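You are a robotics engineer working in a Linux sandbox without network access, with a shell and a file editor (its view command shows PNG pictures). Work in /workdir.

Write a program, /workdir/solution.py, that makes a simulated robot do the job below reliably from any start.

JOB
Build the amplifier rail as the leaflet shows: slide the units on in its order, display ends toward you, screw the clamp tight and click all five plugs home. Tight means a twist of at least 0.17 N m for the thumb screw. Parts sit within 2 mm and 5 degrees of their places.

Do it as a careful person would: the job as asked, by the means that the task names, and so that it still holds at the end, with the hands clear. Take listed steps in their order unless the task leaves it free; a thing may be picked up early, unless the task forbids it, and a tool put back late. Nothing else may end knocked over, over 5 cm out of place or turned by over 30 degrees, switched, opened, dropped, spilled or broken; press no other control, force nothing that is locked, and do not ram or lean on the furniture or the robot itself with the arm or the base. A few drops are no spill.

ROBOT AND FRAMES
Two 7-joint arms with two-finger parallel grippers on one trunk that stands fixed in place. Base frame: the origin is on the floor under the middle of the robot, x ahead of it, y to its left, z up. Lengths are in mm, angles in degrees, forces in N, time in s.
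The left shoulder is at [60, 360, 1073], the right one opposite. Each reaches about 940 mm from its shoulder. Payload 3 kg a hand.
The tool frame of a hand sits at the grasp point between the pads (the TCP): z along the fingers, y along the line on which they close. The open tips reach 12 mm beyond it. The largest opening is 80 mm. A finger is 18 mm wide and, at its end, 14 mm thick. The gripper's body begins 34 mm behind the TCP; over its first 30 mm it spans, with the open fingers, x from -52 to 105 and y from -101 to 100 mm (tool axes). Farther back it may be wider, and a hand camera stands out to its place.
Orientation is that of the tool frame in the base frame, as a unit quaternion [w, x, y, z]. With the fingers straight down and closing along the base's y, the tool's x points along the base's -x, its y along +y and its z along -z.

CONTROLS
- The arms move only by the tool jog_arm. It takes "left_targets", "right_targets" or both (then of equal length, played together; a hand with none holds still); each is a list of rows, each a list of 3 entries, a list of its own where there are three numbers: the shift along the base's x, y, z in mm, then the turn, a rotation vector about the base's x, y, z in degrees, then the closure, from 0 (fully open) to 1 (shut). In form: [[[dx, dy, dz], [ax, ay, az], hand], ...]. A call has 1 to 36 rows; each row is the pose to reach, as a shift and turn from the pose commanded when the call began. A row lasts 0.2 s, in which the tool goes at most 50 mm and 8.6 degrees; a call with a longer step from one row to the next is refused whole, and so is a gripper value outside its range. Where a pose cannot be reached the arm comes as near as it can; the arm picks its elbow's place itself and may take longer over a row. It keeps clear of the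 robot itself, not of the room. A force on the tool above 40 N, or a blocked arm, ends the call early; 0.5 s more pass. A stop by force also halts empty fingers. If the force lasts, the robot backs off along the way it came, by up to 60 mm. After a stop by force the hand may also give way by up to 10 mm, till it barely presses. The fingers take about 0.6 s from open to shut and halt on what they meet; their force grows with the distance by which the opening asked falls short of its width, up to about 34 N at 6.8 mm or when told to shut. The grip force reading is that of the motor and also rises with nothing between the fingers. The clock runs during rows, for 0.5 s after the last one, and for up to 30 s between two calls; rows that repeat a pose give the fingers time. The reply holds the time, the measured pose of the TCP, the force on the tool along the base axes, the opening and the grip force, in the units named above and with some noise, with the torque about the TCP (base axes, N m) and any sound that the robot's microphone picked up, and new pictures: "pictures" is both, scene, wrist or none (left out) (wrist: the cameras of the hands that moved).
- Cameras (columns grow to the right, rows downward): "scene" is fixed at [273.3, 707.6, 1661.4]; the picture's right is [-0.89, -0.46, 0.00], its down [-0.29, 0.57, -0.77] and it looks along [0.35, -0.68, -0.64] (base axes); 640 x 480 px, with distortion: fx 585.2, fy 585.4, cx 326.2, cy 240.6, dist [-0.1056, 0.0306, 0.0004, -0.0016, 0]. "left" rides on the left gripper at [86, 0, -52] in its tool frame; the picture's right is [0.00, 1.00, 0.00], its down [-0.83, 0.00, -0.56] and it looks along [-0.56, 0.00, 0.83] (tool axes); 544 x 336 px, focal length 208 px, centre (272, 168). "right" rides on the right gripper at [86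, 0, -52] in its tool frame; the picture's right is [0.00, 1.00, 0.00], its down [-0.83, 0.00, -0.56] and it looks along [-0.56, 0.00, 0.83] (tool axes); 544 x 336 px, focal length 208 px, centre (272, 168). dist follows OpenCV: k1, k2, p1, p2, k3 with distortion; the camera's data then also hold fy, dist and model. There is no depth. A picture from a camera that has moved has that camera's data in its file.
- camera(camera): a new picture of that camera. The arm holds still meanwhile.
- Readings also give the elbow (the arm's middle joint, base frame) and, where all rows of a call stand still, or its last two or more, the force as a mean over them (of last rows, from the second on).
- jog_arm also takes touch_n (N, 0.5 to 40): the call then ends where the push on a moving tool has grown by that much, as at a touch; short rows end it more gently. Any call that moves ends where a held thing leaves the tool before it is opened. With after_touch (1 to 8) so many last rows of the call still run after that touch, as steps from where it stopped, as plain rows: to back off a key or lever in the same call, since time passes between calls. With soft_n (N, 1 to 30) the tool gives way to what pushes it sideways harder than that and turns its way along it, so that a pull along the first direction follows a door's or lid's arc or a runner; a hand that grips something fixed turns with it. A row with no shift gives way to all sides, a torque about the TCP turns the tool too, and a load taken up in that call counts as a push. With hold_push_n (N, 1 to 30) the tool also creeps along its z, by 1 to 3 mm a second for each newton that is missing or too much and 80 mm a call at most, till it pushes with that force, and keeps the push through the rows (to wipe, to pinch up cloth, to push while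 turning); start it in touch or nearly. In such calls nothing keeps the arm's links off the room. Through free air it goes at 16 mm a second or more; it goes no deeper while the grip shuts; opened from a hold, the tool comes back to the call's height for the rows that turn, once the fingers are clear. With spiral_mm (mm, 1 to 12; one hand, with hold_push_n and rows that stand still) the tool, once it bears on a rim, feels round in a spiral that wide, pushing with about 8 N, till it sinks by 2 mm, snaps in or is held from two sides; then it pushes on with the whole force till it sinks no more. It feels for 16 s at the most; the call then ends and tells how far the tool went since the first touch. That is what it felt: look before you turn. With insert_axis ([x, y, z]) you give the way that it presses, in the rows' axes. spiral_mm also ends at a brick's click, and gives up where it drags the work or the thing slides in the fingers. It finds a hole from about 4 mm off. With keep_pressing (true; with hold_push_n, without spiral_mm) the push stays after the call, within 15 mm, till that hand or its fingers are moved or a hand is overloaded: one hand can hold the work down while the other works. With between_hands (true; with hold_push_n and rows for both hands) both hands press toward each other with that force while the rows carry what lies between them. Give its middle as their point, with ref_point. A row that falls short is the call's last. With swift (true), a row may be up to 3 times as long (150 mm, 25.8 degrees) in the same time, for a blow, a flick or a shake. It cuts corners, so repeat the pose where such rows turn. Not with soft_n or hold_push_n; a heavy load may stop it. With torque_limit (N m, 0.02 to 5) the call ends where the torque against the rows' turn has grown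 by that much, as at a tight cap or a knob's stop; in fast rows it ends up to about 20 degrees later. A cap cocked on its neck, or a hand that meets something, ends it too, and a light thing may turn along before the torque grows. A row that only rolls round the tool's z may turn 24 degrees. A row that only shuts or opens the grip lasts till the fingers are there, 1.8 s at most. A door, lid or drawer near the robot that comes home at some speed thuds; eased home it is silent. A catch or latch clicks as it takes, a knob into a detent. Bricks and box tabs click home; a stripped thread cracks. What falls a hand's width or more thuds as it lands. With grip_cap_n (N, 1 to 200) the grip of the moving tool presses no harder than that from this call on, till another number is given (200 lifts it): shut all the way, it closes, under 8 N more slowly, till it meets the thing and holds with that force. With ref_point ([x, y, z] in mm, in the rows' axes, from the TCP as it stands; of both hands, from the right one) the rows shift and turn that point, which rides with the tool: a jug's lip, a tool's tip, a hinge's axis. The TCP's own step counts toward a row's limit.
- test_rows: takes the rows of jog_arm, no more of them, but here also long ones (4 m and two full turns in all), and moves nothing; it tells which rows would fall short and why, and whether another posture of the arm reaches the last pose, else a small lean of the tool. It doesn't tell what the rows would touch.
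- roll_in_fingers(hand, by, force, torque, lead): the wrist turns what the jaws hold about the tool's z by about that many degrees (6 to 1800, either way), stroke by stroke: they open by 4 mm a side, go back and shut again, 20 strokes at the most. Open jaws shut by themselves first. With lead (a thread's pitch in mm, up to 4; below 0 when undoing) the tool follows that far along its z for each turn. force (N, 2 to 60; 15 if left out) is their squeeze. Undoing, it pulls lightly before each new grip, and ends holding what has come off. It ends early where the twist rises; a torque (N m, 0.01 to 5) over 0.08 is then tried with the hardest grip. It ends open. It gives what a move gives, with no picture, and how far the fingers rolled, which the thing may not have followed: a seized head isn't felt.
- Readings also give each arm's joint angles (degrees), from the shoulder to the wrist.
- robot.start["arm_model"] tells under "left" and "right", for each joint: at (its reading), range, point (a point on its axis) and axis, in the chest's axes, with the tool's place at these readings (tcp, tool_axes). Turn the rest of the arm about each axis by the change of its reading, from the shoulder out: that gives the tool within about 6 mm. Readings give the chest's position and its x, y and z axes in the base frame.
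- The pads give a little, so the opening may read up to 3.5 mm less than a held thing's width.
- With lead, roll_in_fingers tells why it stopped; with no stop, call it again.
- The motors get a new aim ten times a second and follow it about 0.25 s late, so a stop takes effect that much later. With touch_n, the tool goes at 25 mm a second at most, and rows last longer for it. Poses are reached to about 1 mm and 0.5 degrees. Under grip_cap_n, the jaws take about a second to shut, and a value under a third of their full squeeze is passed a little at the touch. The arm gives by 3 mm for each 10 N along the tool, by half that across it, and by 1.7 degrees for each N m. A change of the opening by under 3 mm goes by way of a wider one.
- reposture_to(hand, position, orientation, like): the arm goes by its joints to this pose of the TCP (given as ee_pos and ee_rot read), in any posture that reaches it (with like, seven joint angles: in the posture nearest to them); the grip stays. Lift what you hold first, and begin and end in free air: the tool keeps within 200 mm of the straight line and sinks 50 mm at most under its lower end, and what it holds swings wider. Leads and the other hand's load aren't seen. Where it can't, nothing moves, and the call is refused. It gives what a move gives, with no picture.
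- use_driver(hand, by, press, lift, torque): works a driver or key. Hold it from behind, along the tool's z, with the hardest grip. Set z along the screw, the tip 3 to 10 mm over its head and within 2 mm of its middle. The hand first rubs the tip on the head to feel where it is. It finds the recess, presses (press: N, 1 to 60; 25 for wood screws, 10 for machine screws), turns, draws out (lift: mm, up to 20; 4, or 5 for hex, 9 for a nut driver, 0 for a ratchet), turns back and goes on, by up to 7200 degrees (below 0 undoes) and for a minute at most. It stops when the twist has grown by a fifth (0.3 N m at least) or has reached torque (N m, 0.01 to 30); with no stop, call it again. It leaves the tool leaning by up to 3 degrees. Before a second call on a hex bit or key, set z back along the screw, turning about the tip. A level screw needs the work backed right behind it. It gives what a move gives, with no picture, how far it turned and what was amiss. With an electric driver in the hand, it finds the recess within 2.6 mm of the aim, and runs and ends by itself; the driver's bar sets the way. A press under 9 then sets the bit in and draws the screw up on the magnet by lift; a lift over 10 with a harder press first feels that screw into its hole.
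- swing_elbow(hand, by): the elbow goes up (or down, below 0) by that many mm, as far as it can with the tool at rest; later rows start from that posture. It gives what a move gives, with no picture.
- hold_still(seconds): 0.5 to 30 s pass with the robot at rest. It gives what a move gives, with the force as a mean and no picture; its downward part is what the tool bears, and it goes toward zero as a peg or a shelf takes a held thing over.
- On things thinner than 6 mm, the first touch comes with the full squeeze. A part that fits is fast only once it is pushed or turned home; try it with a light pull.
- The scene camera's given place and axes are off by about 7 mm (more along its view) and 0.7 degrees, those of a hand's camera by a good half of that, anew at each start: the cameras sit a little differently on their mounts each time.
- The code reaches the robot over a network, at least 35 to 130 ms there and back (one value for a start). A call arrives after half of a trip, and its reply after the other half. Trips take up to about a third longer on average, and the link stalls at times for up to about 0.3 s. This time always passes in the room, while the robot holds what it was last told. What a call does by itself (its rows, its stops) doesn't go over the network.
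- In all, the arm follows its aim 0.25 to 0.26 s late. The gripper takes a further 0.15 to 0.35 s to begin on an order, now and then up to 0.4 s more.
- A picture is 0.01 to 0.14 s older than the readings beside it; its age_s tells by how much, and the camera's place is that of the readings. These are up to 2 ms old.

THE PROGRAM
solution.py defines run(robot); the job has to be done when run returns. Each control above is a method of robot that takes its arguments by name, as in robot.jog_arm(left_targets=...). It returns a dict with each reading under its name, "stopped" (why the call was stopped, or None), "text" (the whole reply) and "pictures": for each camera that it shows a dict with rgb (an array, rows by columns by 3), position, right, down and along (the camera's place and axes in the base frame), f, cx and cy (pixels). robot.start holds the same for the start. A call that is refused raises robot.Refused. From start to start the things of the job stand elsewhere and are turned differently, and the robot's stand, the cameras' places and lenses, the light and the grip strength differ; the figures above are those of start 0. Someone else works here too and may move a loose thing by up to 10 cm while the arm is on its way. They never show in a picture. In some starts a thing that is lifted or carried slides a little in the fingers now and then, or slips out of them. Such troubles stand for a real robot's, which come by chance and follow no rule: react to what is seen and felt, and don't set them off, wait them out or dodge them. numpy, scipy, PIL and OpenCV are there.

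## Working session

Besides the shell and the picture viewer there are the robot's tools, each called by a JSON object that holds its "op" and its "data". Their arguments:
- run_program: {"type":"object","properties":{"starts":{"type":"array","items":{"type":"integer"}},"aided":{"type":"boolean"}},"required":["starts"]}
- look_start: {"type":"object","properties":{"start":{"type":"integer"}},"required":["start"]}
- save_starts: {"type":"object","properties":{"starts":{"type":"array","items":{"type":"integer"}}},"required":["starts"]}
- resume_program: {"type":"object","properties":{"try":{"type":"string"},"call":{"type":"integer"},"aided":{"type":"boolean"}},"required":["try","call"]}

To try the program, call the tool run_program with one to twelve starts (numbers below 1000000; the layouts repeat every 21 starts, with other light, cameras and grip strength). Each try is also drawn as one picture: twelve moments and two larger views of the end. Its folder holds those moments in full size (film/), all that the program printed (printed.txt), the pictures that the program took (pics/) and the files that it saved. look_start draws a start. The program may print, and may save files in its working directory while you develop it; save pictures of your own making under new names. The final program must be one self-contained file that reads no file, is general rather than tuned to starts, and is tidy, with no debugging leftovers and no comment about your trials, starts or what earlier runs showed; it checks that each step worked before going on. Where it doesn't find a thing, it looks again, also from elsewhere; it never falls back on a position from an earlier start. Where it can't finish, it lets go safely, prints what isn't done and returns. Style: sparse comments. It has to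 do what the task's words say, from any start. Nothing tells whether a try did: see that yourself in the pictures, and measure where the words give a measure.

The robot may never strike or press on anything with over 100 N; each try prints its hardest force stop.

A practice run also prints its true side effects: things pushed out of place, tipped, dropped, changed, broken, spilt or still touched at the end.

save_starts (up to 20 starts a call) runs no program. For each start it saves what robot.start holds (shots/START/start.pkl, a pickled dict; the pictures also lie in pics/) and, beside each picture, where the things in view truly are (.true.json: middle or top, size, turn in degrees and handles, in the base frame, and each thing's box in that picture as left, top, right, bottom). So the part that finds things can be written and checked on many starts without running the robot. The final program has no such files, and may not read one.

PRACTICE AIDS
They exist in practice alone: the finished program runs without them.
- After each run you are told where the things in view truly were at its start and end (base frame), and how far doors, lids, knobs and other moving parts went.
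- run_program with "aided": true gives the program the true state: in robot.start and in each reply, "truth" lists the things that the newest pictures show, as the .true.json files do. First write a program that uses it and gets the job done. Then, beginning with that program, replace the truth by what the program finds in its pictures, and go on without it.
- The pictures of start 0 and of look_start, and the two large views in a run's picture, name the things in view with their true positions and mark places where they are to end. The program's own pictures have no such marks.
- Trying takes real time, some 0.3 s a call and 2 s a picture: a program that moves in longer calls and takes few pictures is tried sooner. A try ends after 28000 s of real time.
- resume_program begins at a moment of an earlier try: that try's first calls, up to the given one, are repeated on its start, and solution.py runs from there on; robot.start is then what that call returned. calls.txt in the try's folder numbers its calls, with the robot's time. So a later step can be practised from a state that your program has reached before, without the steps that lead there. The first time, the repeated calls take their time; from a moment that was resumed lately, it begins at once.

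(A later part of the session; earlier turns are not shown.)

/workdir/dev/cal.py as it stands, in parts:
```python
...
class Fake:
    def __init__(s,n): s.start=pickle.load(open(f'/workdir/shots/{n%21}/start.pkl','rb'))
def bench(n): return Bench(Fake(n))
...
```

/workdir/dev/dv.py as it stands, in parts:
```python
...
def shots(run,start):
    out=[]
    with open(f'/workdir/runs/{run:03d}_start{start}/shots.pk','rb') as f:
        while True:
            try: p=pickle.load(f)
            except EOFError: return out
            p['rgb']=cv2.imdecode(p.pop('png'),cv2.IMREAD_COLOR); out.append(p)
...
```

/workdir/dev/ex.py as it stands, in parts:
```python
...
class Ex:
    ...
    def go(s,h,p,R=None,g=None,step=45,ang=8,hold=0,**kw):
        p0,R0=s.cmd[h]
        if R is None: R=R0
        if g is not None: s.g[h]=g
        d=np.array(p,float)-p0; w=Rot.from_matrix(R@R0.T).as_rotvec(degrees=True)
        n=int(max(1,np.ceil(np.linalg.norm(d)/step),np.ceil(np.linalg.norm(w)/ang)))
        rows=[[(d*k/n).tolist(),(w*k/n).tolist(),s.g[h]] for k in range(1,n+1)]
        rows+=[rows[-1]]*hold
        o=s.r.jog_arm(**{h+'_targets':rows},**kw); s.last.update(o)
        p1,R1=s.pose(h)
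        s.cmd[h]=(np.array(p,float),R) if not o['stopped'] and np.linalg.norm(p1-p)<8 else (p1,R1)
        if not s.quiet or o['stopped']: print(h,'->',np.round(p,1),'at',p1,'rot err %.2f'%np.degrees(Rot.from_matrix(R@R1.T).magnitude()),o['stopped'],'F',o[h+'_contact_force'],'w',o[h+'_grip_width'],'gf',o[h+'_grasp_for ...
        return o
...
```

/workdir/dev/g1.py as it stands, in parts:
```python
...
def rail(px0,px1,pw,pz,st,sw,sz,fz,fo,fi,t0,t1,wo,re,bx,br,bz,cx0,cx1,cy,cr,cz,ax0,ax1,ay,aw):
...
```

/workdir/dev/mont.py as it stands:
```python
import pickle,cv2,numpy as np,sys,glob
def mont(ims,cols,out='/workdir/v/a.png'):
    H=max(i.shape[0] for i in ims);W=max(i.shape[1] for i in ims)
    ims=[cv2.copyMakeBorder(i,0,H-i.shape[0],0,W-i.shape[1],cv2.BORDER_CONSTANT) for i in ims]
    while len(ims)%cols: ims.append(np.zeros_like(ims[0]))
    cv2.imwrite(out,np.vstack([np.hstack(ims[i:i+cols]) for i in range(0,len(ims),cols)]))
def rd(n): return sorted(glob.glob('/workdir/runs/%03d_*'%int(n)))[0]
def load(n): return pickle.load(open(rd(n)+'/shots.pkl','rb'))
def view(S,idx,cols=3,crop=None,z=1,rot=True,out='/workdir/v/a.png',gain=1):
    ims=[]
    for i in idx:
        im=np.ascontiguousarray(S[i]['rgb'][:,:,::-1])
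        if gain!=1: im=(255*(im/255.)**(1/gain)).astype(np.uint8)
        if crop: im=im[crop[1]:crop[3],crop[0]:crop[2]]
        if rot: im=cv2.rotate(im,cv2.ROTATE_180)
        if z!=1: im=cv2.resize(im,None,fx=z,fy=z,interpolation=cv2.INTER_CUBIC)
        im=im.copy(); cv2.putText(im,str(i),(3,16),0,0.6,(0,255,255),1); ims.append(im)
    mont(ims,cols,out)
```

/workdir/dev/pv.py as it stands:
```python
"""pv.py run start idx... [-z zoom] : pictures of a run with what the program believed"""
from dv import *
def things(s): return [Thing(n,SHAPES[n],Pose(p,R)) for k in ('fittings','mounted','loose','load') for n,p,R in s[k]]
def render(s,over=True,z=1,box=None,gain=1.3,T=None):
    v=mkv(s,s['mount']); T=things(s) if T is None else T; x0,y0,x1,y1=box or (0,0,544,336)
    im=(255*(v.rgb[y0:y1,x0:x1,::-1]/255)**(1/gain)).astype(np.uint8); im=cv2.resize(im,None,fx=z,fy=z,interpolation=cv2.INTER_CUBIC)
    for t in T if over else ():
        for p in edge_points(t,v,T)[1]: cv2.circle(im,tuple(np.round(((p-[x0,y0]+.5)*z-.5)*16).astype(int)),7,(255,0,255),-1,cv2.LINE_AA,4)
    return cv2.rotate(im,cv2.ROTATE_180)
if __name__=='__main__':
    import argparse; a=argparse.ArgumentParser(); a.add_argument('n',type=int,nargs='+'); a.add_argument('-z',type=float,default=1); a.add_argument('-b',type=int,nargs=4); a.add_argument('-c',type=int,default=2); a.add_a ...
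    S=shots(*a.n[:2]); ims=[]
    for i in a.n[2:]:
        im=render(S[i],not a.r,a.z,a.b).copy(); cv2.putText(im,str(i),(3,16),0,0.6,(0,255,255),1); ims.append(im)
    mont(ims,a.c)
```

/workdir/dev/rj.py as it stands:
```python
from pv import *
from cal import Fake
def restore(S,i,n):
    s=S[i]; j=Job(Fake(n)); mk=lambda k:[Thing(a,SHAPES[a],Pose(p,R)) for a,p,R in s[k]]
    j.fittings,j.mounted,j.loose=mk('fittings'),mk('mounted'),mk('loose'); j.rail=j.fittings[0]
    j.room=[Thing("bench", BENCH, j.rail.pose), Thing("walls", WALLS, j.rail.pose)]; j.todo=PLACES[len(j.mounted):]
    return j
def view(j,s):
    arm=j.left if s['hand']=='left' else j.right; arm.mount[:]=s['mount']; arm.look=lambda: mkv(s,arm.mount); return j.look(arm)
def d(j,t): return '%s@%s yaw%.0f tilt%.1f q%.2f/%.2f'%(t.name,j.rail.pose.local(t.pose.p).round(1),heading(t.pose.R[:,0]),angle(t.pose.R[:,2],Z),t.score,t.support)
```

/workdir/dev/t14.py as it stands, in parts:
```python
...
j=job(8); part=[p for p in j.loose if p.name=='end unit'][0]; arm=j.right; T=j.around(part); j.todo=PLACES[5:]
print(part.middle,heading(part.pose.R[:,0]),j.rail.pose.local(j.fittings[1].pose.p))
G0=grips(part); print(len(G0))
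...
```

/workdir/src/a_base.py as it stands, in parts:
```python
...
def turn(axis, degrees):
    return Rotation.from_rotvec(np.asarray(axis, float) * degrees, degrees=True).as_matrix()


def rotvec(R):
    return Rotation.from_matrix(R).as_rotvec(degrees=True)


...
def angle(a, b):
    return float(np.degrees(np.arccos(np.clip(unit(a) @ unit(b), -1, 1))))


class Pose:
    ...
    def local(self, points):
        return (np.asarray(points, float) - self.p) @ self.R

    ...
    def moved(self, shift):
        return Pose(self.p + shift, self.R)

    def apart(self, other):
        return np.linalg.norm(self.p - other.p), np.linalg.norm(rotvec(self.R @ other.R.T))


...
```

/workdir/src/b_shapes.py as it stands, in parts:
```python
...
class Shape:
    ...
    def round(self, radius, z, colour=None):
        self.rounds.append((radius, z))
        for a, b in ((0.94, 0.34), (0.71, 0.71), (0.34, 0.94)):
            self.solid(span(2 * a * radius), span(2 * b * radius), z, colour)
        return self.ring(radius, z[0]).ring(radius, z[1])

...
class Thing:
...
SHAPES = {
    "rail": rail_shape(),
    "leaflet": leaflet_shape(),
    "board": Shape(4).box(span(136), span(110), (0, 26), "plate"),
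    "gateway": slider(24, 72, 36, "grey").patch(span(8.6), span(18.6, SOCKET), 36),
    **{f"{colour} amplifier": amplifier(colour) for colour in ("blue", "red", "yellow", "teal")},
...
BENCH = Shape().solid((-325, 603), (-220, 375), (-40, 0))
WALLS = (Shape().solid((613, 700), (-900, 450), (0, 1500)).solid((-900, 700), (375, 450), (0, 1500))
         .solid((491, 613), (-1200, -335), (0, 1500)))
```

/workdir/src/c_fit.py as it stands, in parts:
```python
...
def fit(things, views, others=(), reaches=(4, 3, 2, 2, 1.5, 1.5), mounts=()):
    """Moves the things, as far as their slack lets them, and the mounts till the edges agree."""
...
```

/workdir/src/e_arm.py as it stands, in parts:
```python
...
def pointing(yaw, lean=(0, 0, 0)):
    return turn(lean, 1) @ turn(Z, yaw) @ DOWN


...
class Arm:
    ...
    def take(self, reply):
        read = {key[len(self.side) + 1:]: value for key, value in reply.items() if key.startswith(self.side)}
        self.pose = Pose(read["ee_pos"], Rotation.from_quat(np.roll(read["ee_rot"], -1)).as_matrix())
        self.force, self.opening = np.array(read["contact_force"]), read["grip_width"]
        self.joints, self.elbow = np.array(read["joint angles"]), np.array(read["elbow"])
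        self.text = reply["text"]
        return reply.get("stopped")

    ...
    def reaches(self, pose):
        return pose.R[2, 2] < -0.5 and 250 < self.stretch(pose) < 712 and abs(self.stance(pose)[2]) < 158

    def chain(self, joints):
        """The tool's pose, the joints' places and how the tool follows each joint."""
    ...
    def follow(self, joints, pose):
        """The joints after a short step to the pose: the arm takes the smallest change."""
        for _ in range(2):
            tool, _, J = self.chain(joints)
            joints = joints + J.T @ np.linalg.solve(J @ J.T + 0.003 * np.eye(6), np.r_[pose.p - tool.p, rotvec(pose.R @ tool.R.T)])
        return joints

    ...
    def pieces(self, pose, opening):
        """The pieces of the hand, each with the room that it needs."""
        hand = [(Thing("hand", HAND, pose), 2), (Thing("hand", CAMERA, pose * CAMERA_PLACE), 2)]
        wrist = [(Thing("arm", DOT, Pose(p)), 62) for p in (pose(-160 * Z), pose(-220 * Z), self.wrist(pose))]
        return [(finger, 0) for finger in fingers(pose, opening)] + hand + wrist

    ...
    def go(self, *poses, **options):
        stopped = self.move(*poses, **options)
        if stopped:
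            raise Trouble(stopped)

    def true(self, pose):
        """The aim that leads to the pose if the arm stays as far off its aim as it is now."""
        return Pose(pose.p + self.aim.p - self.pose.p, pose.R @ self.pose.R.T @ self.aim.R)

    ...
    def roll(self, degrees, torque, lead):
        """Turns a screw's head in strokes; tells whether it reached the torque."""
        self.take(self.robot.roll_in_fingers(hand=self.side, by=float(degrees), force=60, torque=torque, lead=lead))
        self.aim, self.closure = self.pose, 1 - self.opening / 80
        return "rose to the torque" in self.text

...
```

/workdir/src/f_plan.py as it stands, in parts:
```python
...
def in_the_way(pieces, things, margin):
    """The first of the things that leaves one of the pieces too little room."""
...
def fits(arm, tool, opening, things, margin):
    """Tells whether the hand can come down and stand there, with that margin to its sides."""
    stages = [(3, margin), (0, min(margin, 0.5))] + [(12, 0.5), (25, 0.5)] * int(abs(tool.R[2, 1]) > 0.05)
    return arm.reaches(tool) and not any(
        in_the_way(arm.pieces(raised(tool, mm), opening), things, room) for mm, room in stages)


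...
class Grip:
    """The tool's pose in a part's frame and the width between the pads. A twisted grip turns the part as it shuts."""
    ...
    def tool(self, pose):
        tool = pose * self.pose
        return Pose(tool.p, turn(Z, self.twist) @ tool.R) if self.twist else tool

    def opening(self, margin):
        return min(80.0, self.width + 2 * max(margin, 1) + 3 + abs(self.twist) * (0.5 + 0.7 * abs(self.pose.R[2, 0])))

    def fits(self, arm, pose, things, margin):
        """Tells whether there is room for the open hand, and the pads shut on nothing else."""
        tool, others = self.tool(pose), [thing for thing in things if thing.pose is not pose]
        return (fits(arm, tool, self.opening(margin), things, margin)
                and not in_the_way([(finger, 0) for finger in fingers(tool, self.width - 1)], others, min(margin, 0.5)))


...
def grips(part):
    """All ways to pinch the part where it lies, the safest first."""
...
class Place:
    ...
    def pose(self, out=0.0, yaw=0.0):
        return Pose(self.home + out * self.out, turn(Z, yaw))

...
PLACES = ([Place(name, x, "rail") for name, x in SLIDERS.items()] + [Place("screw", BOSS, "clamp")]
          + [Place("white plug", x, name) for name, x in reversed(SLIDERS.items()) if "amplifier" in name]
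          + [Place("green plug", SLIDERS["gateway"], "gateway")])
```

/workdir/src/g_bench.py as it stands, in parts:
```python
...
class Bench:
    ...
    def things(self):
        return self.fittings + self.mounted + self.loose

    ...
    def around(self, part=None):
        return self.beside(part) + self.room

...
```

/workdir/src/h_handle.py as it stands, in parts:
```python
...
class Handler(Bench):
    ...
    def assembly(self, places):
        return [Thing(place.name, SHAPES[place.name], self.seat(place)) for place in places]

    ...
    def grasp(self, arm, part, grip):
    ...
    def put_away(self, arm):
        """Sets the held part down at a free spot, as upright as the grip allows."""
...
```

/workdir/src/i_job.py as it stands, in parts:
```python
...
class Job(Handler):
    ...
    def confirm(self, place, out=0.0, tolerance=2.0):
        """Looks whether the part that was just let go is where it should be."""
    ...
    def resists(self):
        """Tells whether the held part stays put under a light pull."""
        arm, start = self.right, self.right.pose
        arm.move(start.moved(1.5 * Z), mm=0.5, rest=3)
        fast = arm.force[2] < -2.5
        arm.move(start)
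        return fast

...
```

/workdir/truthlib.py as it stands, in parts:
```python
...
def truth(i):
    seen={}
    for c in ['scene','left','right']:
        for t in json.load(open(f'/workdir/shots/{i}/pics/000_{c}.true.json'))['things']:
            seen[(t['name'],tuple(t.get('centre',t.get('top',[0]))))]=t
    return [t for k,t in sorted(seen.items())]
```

```bash
cd /workdir; cat truthlib.py; ls shots; python - <<'E'
import truthlib
for i in (2,15):
    T=truthlib.truth(i)
    for q in (T.values() if isinstance(T,dict) else T): print({k:v for k,v in q.items() if k not in ('box','handles')})
E
grep -n "NOM" dev/cal.py | head -2 | cut -c1-600
```

```text
import json
def truth(i):
    seen={}
    for c in ['scene','left','right']:
        for t in json.load(open(f'/workdir/shots/{i}/pics/000_{c}.true.json'))['things']:
            seen[(t['name'],tuple(t.get('centre',t.get('top',[0]))))]=t
    return [t for k,t in sorted(seen.items())]
0
1
10
11
12
13
14
15
16
17
18
19
2
3
4
5
6
7
8
9
{'name': 'amplifier plug', 'centre': [663.0, -21.0, 752.0], 'size': [10.0, 18.0, 24.0], 'yaw': 89.0, 'tilt': 0, 'foot_top_z': [740.0, 764.0]}
{'name': 'amplifier plug', 'centre': [745.0, -174.0, 758.0], 'size': [10.0, 18.0, 24.0], 'yaw': -71.0, 'tilt': 0, 'foot_top_z': [746.0, 770.0]}
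{'name': 'amplifier plug', 'centre': [852.0, 74.0, 752.0], 'size': [10.0, 18.0, 24.0], 'yaw': -14.0, 'tilt': 0, 'foot_top_z': [740.0, 764.0]}
{'name': 'amplifier plug', 'centre': [860.0, -35.0, 752.0], 'size': [10.0, 18.0, 24.0], 'yaw': -88.0, 'tilt': 0, 'foot_top_z': [740.0, 764.0]}
{'name': 'blue work shorts', 'centre': [723.0, 665.0, 743.0], 'corners': [[964.0, 860.0, 751.0], [485.0, 982.0, 746.0], [485.0, 348.0, 746.0], [965.0, 467.0, 747.0]], 'top_z': 758.0}
{'name': 'end clamp', 'centre': [725.0, -530.0, 750.0], 'size': [18.0, 50.0, 20.0], 'yaw': 0.0, 'tilt': 0, 'foot_top_z': [740.0, 760.0]}
{'name': 'end unit', 'centre': [838.0, -228.0, 758.0], 'size': [12.0, 72.0, 36.0], 'yaw': 12.0, 'tilt': 0, 'foot_top_z': [740.0, 776.0]}
{'name': 'gateway unit', 'centre': [835.0, -383.0, 758.0], 'size': [24.0, 72.0, 36.0], 'yaw': 87.0, 'tilt': 0, 'foot_top_z': [740.0, 776.0]}
{'name': 'rail amplifier', 'centre': [651.0, -74.0, 759.0], 'size': [12.0, 72.0, 38.0], 'yaw': 97.0, 'tilt': 0, 'foot_top_z': [740.0, 778.0]}
{'name': 'rail amplifier', 'centre': [674.0, -266.0, 759.0], 'size': [12.0, 72.0, 38.0], 'yaw': 113.0, 'tilt': 0, 'foot_top_z': [740.0, 778.0]}
{'name': 'rail amplifier', 'centre': [682.0, -152.0, 759.0], 'size': [12.0, 72.0, 38.0], 'yaw': 116.0, 'tilt': 0, 'foot_top_z': [740.0, 778.0]}
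{'name': 'rail amplifier', 'centre': [685.0, -376.0, 759.0], 'size': [12.0, 72.0, 38.0], 'yaw': -106.0, 'tilt': 0, 'foot_top_z': [740.0, 778.0]}
{'name': 'terminal plug', 'centre': [764.0, 218.0, 752.0], 'size': [12.0, 24.0, 24.0], 'yaw': 26.0, 'tilt': 0, 'foot_top_z': [740.0, 764.0]}
{'name': 'thumb screw', 'centre': [658.0, 35.0, 751.0], 'size': [24.0, 24.0, 58.0], 'yaw': -115.0, 'tilt': 85, 'foot_top_z': [736.0, 765.0]}
{'name': 'amplifier plug', 'centre': [579.0, -140.0, 752.0], 'size': [10.0, 18.0, 24.0], 'yaw': -136.0, 'tilt': 0, 'foot_top_z': [740.0, 764.0]}
{'name': 'amplifier plug', 'centre': [603.0, -189.0, 752.0], 'size': [10.0, 18.0, 24.0], 'yaw': -80.0, 'tilt': 0, 'foot_top_z': [740.0, 764.0]}
{'name': 'amplifier plug', 'centre': [792.0, -73.0, 745.0], 'size': [10.0, 18.0, 24.0], 'yaw': -13.0, 'tilt': 90, 'foot_top_z': [740.0, 750.0]}
{'name': 'amplifier plug', 'centre': [812.0, -66.0, 752.0], 'size': [10.0, 18.0, 24.0], 'yaw': 20.0, 'tilt': 0, 'foot_top_z': [740.0, 764.0]}
{'name': 'end clamp', 'centre': [802.0, -291.0, 750.0], 'size': [18.0, 50.0, 20.0], 'yaw': 28.0, 'tilt': 0, 'foot_top_z': [740.0, 760.0]}
{'name': 'end unit', 'centre': [643.0, -372.0, 758.0], 'size': [12.0, 72.0, 36.0], 'yaw': -116.0, 'tilt': 0, 'foot_top_z': [740.0, 776.0]}
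{'name': 'gateway unit', 'centre': [718.0, -486.0, 758.0], 'size': [24.0, 72.0, 36.0], 'yaw': 103.0, 'tilt': 0, 'foot_top_z': [740.0, 776.0]}
{'name': 'plug board', 'centre': [715.0, 52.0, 753.0], 'size': [136.0, 110.0, 26.0], 'yaw': -90.0, 'tilt': 0, 'foot_top_z': [740.0, 766.0]}
{'name': 'rail amplifier', 'centre': [601.0, -310.0, 759.0], 'size': [12.0, 72.0, 38.0], 'yaw': 91.0, 'tilt': 0, 'foot_top_z': [740.0, 778.0]}
{'name': 'rail amplifier', 'centre': [616.0, -90.0, 759.0], 'size': [12.0, 72.0, 38.0], 'yaw': 10.0, 'tilt': 0, 'foot_top_z': [740.0, 778.0]}
{'name': 'rail amplifier', 'centre': [622.0, -265.0, 759.0], 'size': [12.0, 72.0, 38.0], 'yaw': -66.0, 'tilt': 0, 'foot_top_z': [740.0, 778.0]}
{'name': 'rail amplifier', 'centre': [642.0, -193.0, 759.0], 'size': [12.0, 72.0, 38.0], 'yaw': 9.0, 'tilt': 0, 'foot_top_z': [740.0, 778.0]}
{'name': 'terminal plug', 'centre': [806.0, 150.0, 752.0], 'size': [12.0, 24.0, 24.0], 'yaw': 155.0, 'tilt': 0, 'foot_top_z': [740.0, 764.0]}
{'name': 'thumb screw', 'centre': [623.0, -9.0, 748.0], 'size': [24.0, 24.0, 58.0], 'yaw': -80.0, 'tilt': 78, 'foot_top_z': [728.0, 769.0]}
3:NOM={0:(725,-37),1:(725,-37),2:(775,-37),3:(725,-87),4:(775,-37),5:(725,-87),6:(725,-37),7:(725,-37),8:(775,-37),9:(725,-137),10:(725,-87)}
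16:  for n in NOM:
```

```bash
cd /workdir; python - <<'E'
import truthlib,json
from collections import Counter
print(json.load(open('shots/15/pics/000_scene.true.json')).keys())
for i in range(20):
    T=truthlib.truth(i); c=Counter(q['name'] for q in T)
    g=lambda n:[(q['centre'][:2],q.get('yaw')) for q in T if q['name']==n]
    print(i,'n',sum(v for k,v in c.items() if k not in('blue work shorts','plug board','amplifier rail leaflet')),'board',g('plug board'),'leaf',g('amplifier rail leaflet'),'shorts',g('blue work shorts'),'tilts',[(q['name'][:5],q['tilt']) for q in T if q.get('tilt') and 'leaf' not in q['name']], set(c)-{'blue work shorts','plug board','amplifier rail leaflet','amplifier plug','end clamp','end unit','gateway unit','rail amplifier','terminal plug','thumb screw'})
E
```

```text
dict_keys(['time_s', 'things'])
0 n 13 board [([715.0, 102.0], -90.0)] leaf [] shorts [] tilts [('ampli', 90), ('thumb', 78)] set()
1 n 13 board [([715.0, 102.0], -90.0)] leaf [] shorts [] tilts [('thumb', 78)] set()
2 n 13 board [] leaf [] shorts [([723.0, 665.0], None)] tilts [('thumb', 85)] set()
3 n 13 board [([715.0, 52.0], -90.0)] leaf [([941.0, -160.0], -88.0)] shorts [] tilts [('thumb', 78)] set()
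4 n 14 board [([765.0, 102.0], -90.0)] leaf [] shorts [] tilts [('thumb', 78)] {'door'}
5 n 13 board [([715.0, 52.0], -90.0)] leaf [([959.0, -111.0], -91.0)] shorts [] tilts [('termi', 8), ('thumb', 78)] set()
6 n 13 board [([715.0, 102.0], -90.0)] leaf [] shorts [] tilts [('ampli', 90), ('thumb', 78)] set()
7 n 13 board [([735.0, 71.0], -106.0)] leaf [] shorts [] tilts [('ampli', 90), ('termi', 90), ('thumb', 78)] set()
8 n 13 board [([794.0, 91.0], -82.0)] leaf [] shorts [] tilts [('ampli', 90), ('thumb', 78)] set()
9 n 13 board [([739.0, -11.0], -86.0)] leaf [] shorts [] tilts [('ampli', 90), ('thumb', 86)] set()
10 n 13 board [([715.0, 52.0], -90.0)] leaf [] shorts [] tilts [('ampli', 17), ('thumb', 78)] set()
11 n 13 board [([764.0, -6.0], -85.0)] leaf [] shorts [] tilts [('thumb', 78)] set()
12 n 13 board [([715.0, 52.0], -90.0)] leaf [] shorts [] tilts [('thumb', 78)] set()
13 n 13 board [([715.0, 2.0], -90.0)] leaf [] shorts [] tilts [('ampli', 90), ('thumb', 78)] set()
14 n 13 board [([661.0, 118.0], -82.0)] leaf [] shorts [] tilts [('termi', 90), ('thumb', 78)] set()
15 n 13 board [([715.0, 52.0], -90.0)] leaf [] shorts [] tilts [('ampli', 90), ('thumb', 78)] set()
16 n 13 board [([751.0, 61.0], -90.0)] leaf [] shorts [] tilts [('ampli', 90), ('thumb', 78)] set()
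17 n 13 board [([765.0, 102.0], -90.0)] leaf [] shorts [] tilts [('thumb', 78)] set()
18 n 13 board [([765.0, 52.0], -90.0)] leaf [] shorts [] tilts [('ampli', 90), ('thumb', 78)] set()
19 n 13 board [([715.0, 2.0], -90.0)] leaf [] shorts [] tilts [('ampli', 90), ('thumb', 78)] set()
```

```bash
cd /workdir/dev; cat > kin.py <<'E'
"""kinematic stand-in for the robot: arms follow rows by the program's own arm model"""
from dv import *
import copy
class Kin:
    class Refused(Exception): pass
    def __init__(s,n):
        s.start=pickle.load(open(f'/workdir/shots/{n%21}/start.pkl','rb')); s.clock=0; s.trace=[]; s.tucks=0; s.calls=0
        s.arms={k:Arm(s,k) for k in('left','right')}; s.q={k:a.joints.copy() for k,a in s.arms.items()}; s.aim={k:a.pose for k,a in s.arms.items()}; s.w={k:80. for k in s.arms}; s.watch=None
    def reply(s,text='snap rose to the torque'):
        out={'text':text,'stopped':None,'clock':s.clock}
        for k,a in s.arms.items():
            p=s.aim[k]; tool,pl,_=a.chain(s.q[k])
            if tool.apart(p)[0]>8: p=tool
            out.update({k+'_ee_pos':p.p,k+'_ee_rot':np.roll(Rotation.from_matrix(p.R).as_quat(),1),k+'_contact_force':[0,0,0],k+'_grip_width':s.w[k],k+'_joint angles':s.q[k],k+'_elbow':pl[3]})
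        return out
    def jog_arm(s,left_targets=None,right_targets=None,**o):
        k='left' if left_targets else 'right'; rows=left_targets or right_targets; a=s.arms[k]; p0=last=s.aim[k]; s.calls+=1
        assert len(rows)<=36
        for d,r,c in rows:
            p=Pose(p0.p+d,turn(r,1)@p0.R); mm,dg=p.apart(last); assert mm<=50 and dg<=8.6,(mm,dg)
            n=3 if mm>20 or dg>4 else 1
            for f in np.arange(1,n+1)/n: s.q[k]=a.follow(s.q[k],Pose(last.p+f*(p.p-last.p),turn(rotvec(p.R@last.R.T),f)@last.R))
            last=p; s.w[k]=80*(1-c); s.clock+=.2
            if s.watch: s.watch(k,s.q[k],p)
        s.aim[k]=last; s.clock+=.6; return s.reply()
    def reposture_to(s,hand,position,orientation,like):
        s.aim[hand]=Pose(position,Rotation.from_quat(np.roll(orientation,-1)).as_matrix()); s.q[hand]=s.arms[hand].follow(np.array(like),s.aim[hand]); s.tucks+=1; s.clock+=1.5
        if s.watch: s.watch(hand,s.q[hand],s.aim[hand])
        return s.reply()
    def roll_in_fingers(s,hand,**o):
        a=s.arms[hand]; p0=s.aim[hand]
        return s.reply()
def resume(S,i,n):
    s=S[i]; r=Kin(n); j=Job(r); mk=lambda k:[Thing(a,SHAPES[a],Pose(p,R)) for a,p,R in s[k]]
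    j.fittings,j.mounted,j.loose=mk('fittings'),mk('mounted'),mk('loose'); j.rail=j.fittings[0]
    j.room=[Thing("bench", BENCH, j.rail.pose), Thing("walls", WALLS, j.rail.pose)]; j.todo=PLACES[len(j.mounted):]
    j.right.home=j.rail.pose * Pose([350, -90, 190], pointing(90))
    j.left.go(j.left.home)
    h=s['hand']; r.q[h]=s['joints']; r.aim[h]=Pose(s['tcp'],s['R']); r.w[h]=s['opening']; a=getattr(j,h); a.take(r.reply()); a.aim=a.pose; a.closure=1-s['opening']/80
    return j,r
E
grep -n "pic " ../runs/027_start23/log.txt | awk '$2>590 && $2<670'; python - <<'E'
from kin import *
S=shots(27,23); j,r=resume(S,42,23); a=j.right
part=[p for p in j.loose if p.name=='end unit'][0]; print(a.joints,j.rail.pose.local(a.elbow).round())
G=min(grips(part),key=lambda g:np.linalg.norm(g.pose.p-[-10.1,10.8,18])+np.linalg.norm(g.tool(part.pose).R-a.pose.R)*10)
Arm.holding=lambda s:bool(s.load) and s.closure==1
j.grasp(a,part,G); a.go(a.aim.moved(15*Z),mm=4); a.go(a.aim.moved(25*Z),mm=4); r.w['right']=a.opening=35
def watch(k,q,p):
    global last
    pl=a.chain(q)[1]; print(j.rail.pose.local(p.p).round(),q.round(),j.rail.pose.local(pl[3]).round(),j.rail.pose.local(pl[4]).round(), r.calls)
r.watch=watch; j.lower=lambda *x:None
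j.put_away(a)
E
```

```text
264:   596      pic 42
300:   662      pic 43
[ 26.9  52.6 -22.   90.5 -59.5  21.5 -71. ] [ 217. -436.  464.]
[230.  29.  97.] [ 27.  48. -21.  93. -59.  23. -74.] [ 222. -446.  487.] [ 217. -125.  260.] 8
[230.  29. 137.] [ 26.  43. -20.  95. -57.  25. -78.] [ 229. -458.  511.] [ 215. -129.  296.] 8
[230.  29. 137.] [ 41.  48. -37.  97. -35.  18. -90.] [ 180. -471.  494.] [ 209. -141.  283.] 8
[230.  29. 137.] [  50.   55.  -48.   99.  -10.   14. -107.] [ 139. -483.  470.] [ 194. -153.  265.] 8
[230.  29. 137.] [  57.   62.  -55.   99.   17.   15. -126.] [ 107. -496.  438.] [ 173. -159.  247.] 8
[230.  20. 130.] [  58.   62.  -54.  101.   18.   13. -125.] [ 103. -499.  438.] [ 174. -168.  240.] 9
[233.  18. 130.] [  56.   59.  -52.  102.   21.   11. -124.] [ 113. -496.  450.] [ 180. -171.  240.] 9
[236.  17. 130.] [  53.   56.  -48.  103.   24.    9. -122.] [ 125. -491.  462.] [ 186. -173.  241.] 9
[238.  15. 130.] [  50.   53.  -44.  104.   28.    7. -121.] [ 139. -487.  474.] [ 191. -175.  241.] 9
[241.  13. 130.] [  46.   50.  -40.  105.   31.    5. -121.] [ 155. -482.  486.] [ 196. -176.  242.] 9
[244.  11. 130.] [  42.   47.  -34.  105.   35.    4. -120.] [ 172. -477.  497.] [ 200. -177.  244.] 9
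[247.  10. 130.] [  37.   45.  -28.  105.   39.    3. -120.] [ 192. -472.  506.] [ 203. -177.  247.] 9
[250.   8. 130.] [  31.   42.  -22.  106.   43.    2. -121.] [ 212. -468.  515.] [ 206. -176.  251.] 9
[253.   6. 130.] [  24.   41.  -15.  106.   47.    1. -122.] [ 233. -464.  521.] [ 210. -174.  257.] 9
[256.   4. 130.] [  18.   39.   -8.  105.   52.    1. -123.] [ 253. -461.  526.] [ 214. -172.  264.] 9
[259.   3. 130.] [  12.   38.   -2.  105.   58.    2. -124.] [ 271. -460.  529.] [ 220. -168.  271.] 9
[262.   1. 130.] [   7.   38.    3.  104.   63.    4. -125.] [ 287. -459.  532.] [ 228. -164.  279.] 9
[265.  -1. 130.] [   3.   37.    6.  104.   69.    6. -125.] [ 300. -459.  534.] [ 238. -160.  287.] 9
[268.  -3. 130.] [   0.   37.    9.  104.   73.    9. -123.] [ 311. -459.  536.] [ 250. -157.  293.] 9
[271.  -4. 130.] [  -2.   37.   10.  104.   76.   13. -121.] [ 320. -460.  537.] [ 264. -155.  297.] 9
[274.  -6. 130.] [  -4.   36.   11.  104.   79.   17. -117.] [ 328. -461.  539.] [ 278. -154.  300.] 9
[277.  -8. 130.] [  -6.   36.   11.  104.   81.   21. -113.] [ 336. -462.  539.] [ 293. -153.  301.] 9
[277.  -8. 117.] [  -7.   38.   11.  103.   82.   20. -115.] [ 337. -457.  532.] [ 293. -151.  290.] 9
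[277.  -8. 111.] [  -7.   39.   12.  103.   83.   20. -116.] [ 338. -454.  529.] [ 293. -150.  284.] 9
[277.  -8. 111.] [  -7.   39.   12.  103.   83.   20. -116.] [ 338. -454.  529.] [ 293. -150.  284.] 9
[277.  -8. 106.] [  -7.   39.   12.  102.   84.   20. -117.] [ 338. -452.  526.] [ 293. -149.  280.] 10
[277.  -8. 101.] [  -7.   40.   12.  102.   84.   20. -118.] [ 339. -450.  523.] [ 293. -148.  276.] 10
[277.  -8.  96.] [  -7.   41.   12.  102.   85.   20. -118.] [ 339. -448.  520.] [ 293. -147.  272.] 10
[277.  -8.  91.] [  -7.   41.   12.  101.   85.   19. -119.] [ 340. -446.  517.] [ 293. -146.  267.] 10
[277.  -8.  86.] [  -7.   42.   12.  101.   86.   19. -120.] [ 340. -444.  514.] [ 293. -145.  263.] 10
[277.  -8.  81.] [  -7.   43.   12.  101.   86.   19. -121.] [ 341. -442.  511.] [ 293. -144.  259.] 10
[277.  -8.  76.] [  -7.   43.   13.  100.   87.   19. -121.] [ 341. -440.  508.] [ 293. -143.  254.] 10
[277.  -8.  71.] [  -7.   44.   13.  100.   87.   19. -122.] [ 342. -438.  505.] [ 293. -143.  250.] 10
[277.  -8.  66.] [  -8.   45.   13.   99.   88.   19. -123.] [ 342. -436.  501.] [ 293. -142.  246.] 10
[277.  -8.  61.] [  -8.   45.   13.   99.   88.   19. -123.] [ 343. -434.  498.] [ 293. -141.  241.] 10
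[277.  -8.  61.] [  -8.   45.   13.   99.   88.   19. -123.] [ 343. -434.  498.] [ 293. -141.  241.] 10
```

```bash
cd /workdir/dev; cat > t15.py <<'E'
from kin import *
from collections import Counter
S=shots(27,23); j,r=resume(S,20,23)
for name,at in (('white plug',[-3,84]),('screw',[-72,-117])):
  part=min((p for p in j.loose if p.name==name),key=lambda p:np.linalg.norm(j.rail.pose.local(p.middle)[:2]-at))
  G0=grips(part); print(name,len(G0))
  for built in (0,1):
    T=j.around(part)+j.assembly(PLACES[:8])*built
    for tw in (0,15,-15,30,-30,45,-45):
      c=Counter(); ok=[]
      for g in G0:
        g=Grip(g.pose,g.width,tw); t=g.tool(part.pose)
        for arm in (j.right,j.left):
          if not arm.reaches(t): c['far']+=1; continue
          if g.fits(arm,part.pose,T+[part]*bool(tw),1.5): ok.append((arm.side[0],g.width,g.pose.p.round().tolist(),round(angle(t.R[:,2],-Z))))
          else:
            w=in_the_way(arm.pieces(t,g.opening(1.5)),T+[part]*bool(tw),1.5); c[w and w.name]+=1
      print(built,tw,len(ok),ok[:2],dict(c))
E
python t15.py 2>&1 | sed 's/np.float64//g' | cut -c1-250
```

```text
white plug 922
0 0 0 [] {'far': 1695, 'rail': 149}
0 15 4 [('r', (10.0), [0.0, -0.0, 31.0], 30), ('r', (10.0), [0.0, 4.0, 31.0], 30)] {'far': 1695, 'rail': 145}
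0 -15 0 [] {'far': 1706, 'rail': 138}
0 30 6 [('r', (10.0), [0.0, -4.0, 22.0], 30), ('r', (10.0), [-0.0, -4.0, 26.0], 30)] {'far': 1695, 'rail': 143}
0 -30 0 [] {'far': 1787, 'rail': 57}
0 45 0 [] {'far': 1822, 'rail': 22}
0 -45 0 [] {'far': 1806, 'rail': 38}
1 0 0 [] {'far': 1695, 'rail': 149}
1 15 0 [] {'far': 1695, 'rail': 148, 'gateway': 1}
1 -15 0 [] {'far': 1706, 'rail': 138}
1 30 0 [] {'far': 1695, 'rail': 145, 'gateway': 4}
1 -30 0 [] {'far': 1787, 'rail': 57}
1 45 0 [] {'far': 1822, 'rail': 22}
1 -45 0 [] {'far': 1806, 'rail': 38}
screw 253
0 0 0 [] {'board': 428, 'rail': 40, 'far': 38}
0 15 64 [('r', (24.0), [-10.0, -0.0, 55.0], 0), ('l', (24.0), [-10.0, -0.0, 55.0], 0)] {'board': 392, 'far': 50}
0 -15 0 [] {'board': 448, 'rail': 36, 'far': 22}
0 30 186 [('r', (24.0), [-3.0, -0.0, 51.0], 0), ('l', (24.0), [-3.0, -0.0, 51.0], 0)] {'board': 172, None: 58, 'bench': 20, 'far': 70}
0 -30 0 [] {'board': 347, 'far': 159}
0 45 247 [('r', (24.0), [-3.0, -0.0, 51.0], 0), ('l', (24.0), [-3.0, -0.0, 51.0], 0)] {'board': 118, 'far': 57, None: 13, 'red amplifier': 46, 'white plug': 25}
0 -45 0 [] {'board': 358, 'far': 148}
1 0 0 [] {'board': 428, 'rail': 40, 'far': 38}
1 15 64 [('r', (24.0), [-10.0, -0.0, 55.0], 0), ('l', (24.0), [-10.0, -0.0, 55.0], 0)] {'board': 392, 'far': 50}
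1 -15 0 [] {'board': 448, 'rail': 36, 'far': 22}
1 30 186 [('r', (24.0), [-3.0, -0.0, 51.0], 0), ('l', (24.0), [-3.0, -0.0, 51.0], 0)] {'board': 172, None: 58, 'bench': 20, 'far': 70}
1 -30 0 [] {'board': 347, 'far': 159}
1 45 247 [('r', (24.0), [-3.0, -0.0, 51.0], 0), ('l', (24.0), [-3.0, -0.0, 51.0], 0)] {'board': 118, 'far': 57, None: 13, 'red amplifier': 46, 'white plug': 25}
1 -45 0 [] {'board': 358, 'far': 148}
```

```bash
cd /workdir/dev; grep -h "at the end" -r ../runs/026_start*/ 2>/dev/null | head -2 | cut -c1-200; cat > t16.py <<'E'
from rj import *
import copy
def occl(s): return [Thing(n,SHAPES[n],Pose(p,R)) for k in ('mounted','loose','load') for n,p,R in s[k]]
def ba(things,V,mount,oth,reaches=(3,2,1.5,1.5,1,1)): fit(things,V,oth,reaches,[mount])
for run,st in ((27,50),(27,48),(27,23),(27,30),(27,28),(27,21),(26,31),(26,22)):
    S=shots(run,st); k=next(i for i,s in enumerate(S) if s['name'] not in('survey','find_rail')); s=S[k]
    m0=s['mount'] if s['hand']=='right' else next(x['mount'] for x in S[k:] if x['hand']=='right')
    print(st,'used   ',m0.round(2),s['fittings'][0][1][:2].round(1))
    idx=[i for i in range(k) if S[i]['hand']=='right']
    for label in ('rail','all'):
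        m=m0.copy(); V=[mkv(S[i],m) for i in idx]; T=things(s)
        if label=='rail': ba(T[:1],V,m,T)
        else: ba([T[0]]+T[2:],V,m,T)
        print('   %-8s'%label,m.round(2),T[0].pose.p[:2].round(1),'%.2f'%T[0].support)
E
python t16.py
```

```text
    """How firmly a fit keeps a pose, from its spreads along and about these axes at the end of the lever."""
    """How firmly a fit keeps a pose, from its spreads along and about these axes at the end of the lever."""
50 used    [-0.54 -4.08  5.5  -0.44  0.07  0.07] [774.8 -38.6]
   rail     [ 1.21 -3.04  2.5  -0.18 -0.29  0.2 ] [776.  -38.2] 0.71
   all      [ 0.92 -3.85  2.98 -0.31 -0.22  0.16] [775.6 -38.1] 0.70
48 used    [-3.45  2.45  6.15  0.23  0.06  0.05] [724.8 -38.2]
   rail     [-2.96  3.12  5.55  0.35 -0.07  0.11] [725.1 -38.3] 0.77
   all      [-3.18  3.52  5.61  0.49 -0.01  0.13] [725.  -38.4] 0.75
23 used    [-3.68  0.29 -4.28 -0.27 -0.08  0.35] [775.2 -38.1]
   rail     [-3.57 -0.6  -4.6  -0.44 -0.07  0.22] [775.  -37.6] 0.79
   all      [-3.06 -0.11 -4.66 -0.3  -0.14  0.23] [775.  -37.7] 0.77
30 used    [-3.29  0.74 -4.39  0.31  0.37 -0.15] [ 725.1 -137.8]
   rail     [-3.06  0.95 -4.86  0.34  0.35 -0.27] [ 725.1 -137.5] 0.79
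   all      [-3.07  0.43 -4.76  0.27  0.36 -0.26] [ 725.  -137.6] 0.77
28 used    [ 3.63 -2.34 -2.18 -0.73  0.24 -0.01] [724.8 -36.9]
   rail     [ 3.15 -1.17 -2.54 -0.52  0.33  0.04] [724.9 -37. ] 0.63
   all      [ 3.21 -2.23 -2.42 -0.69  0.28 -0.01] [724.5 -37. ] 0.63
21 used    [-4.11  1.81  7.98  0.3  -0.22 -0.49] [725.  -38.2]
   rail     [-4.14  2.33  7.69  0.41 -0.21 -0.52] [725.1 -38.1] 0.79
   all      [-4.24  1.83  7.83  0.31 -0.2  -0.53] [725.  -38.2] 0.79
31 used    [ 1.48 -1.17  2.8   0.3   0.03  0.05] [724.6 -87.9]
   rail     [ 2.46 -0.88  2.5   0.36 -0.21  0.08] [724.8 -88. ] 0.81
   all      [ 2.41 -1.13  2.53  0.33 -0.2   0.08] [724.8 -88. ] 0.81
22 used    [-4.45 -0.19  3.53  0.3  -0.03  0.26] [724.3 -37.1]
   rail     [-4.14 -0.24  3.38  0.3  -0.11  0.39] [724.6 -37.2] 0.84
   all      [-4.13 -0.59  3.52  0.24 -0.12  0.38] [724.6 -37.2] 0.83
```

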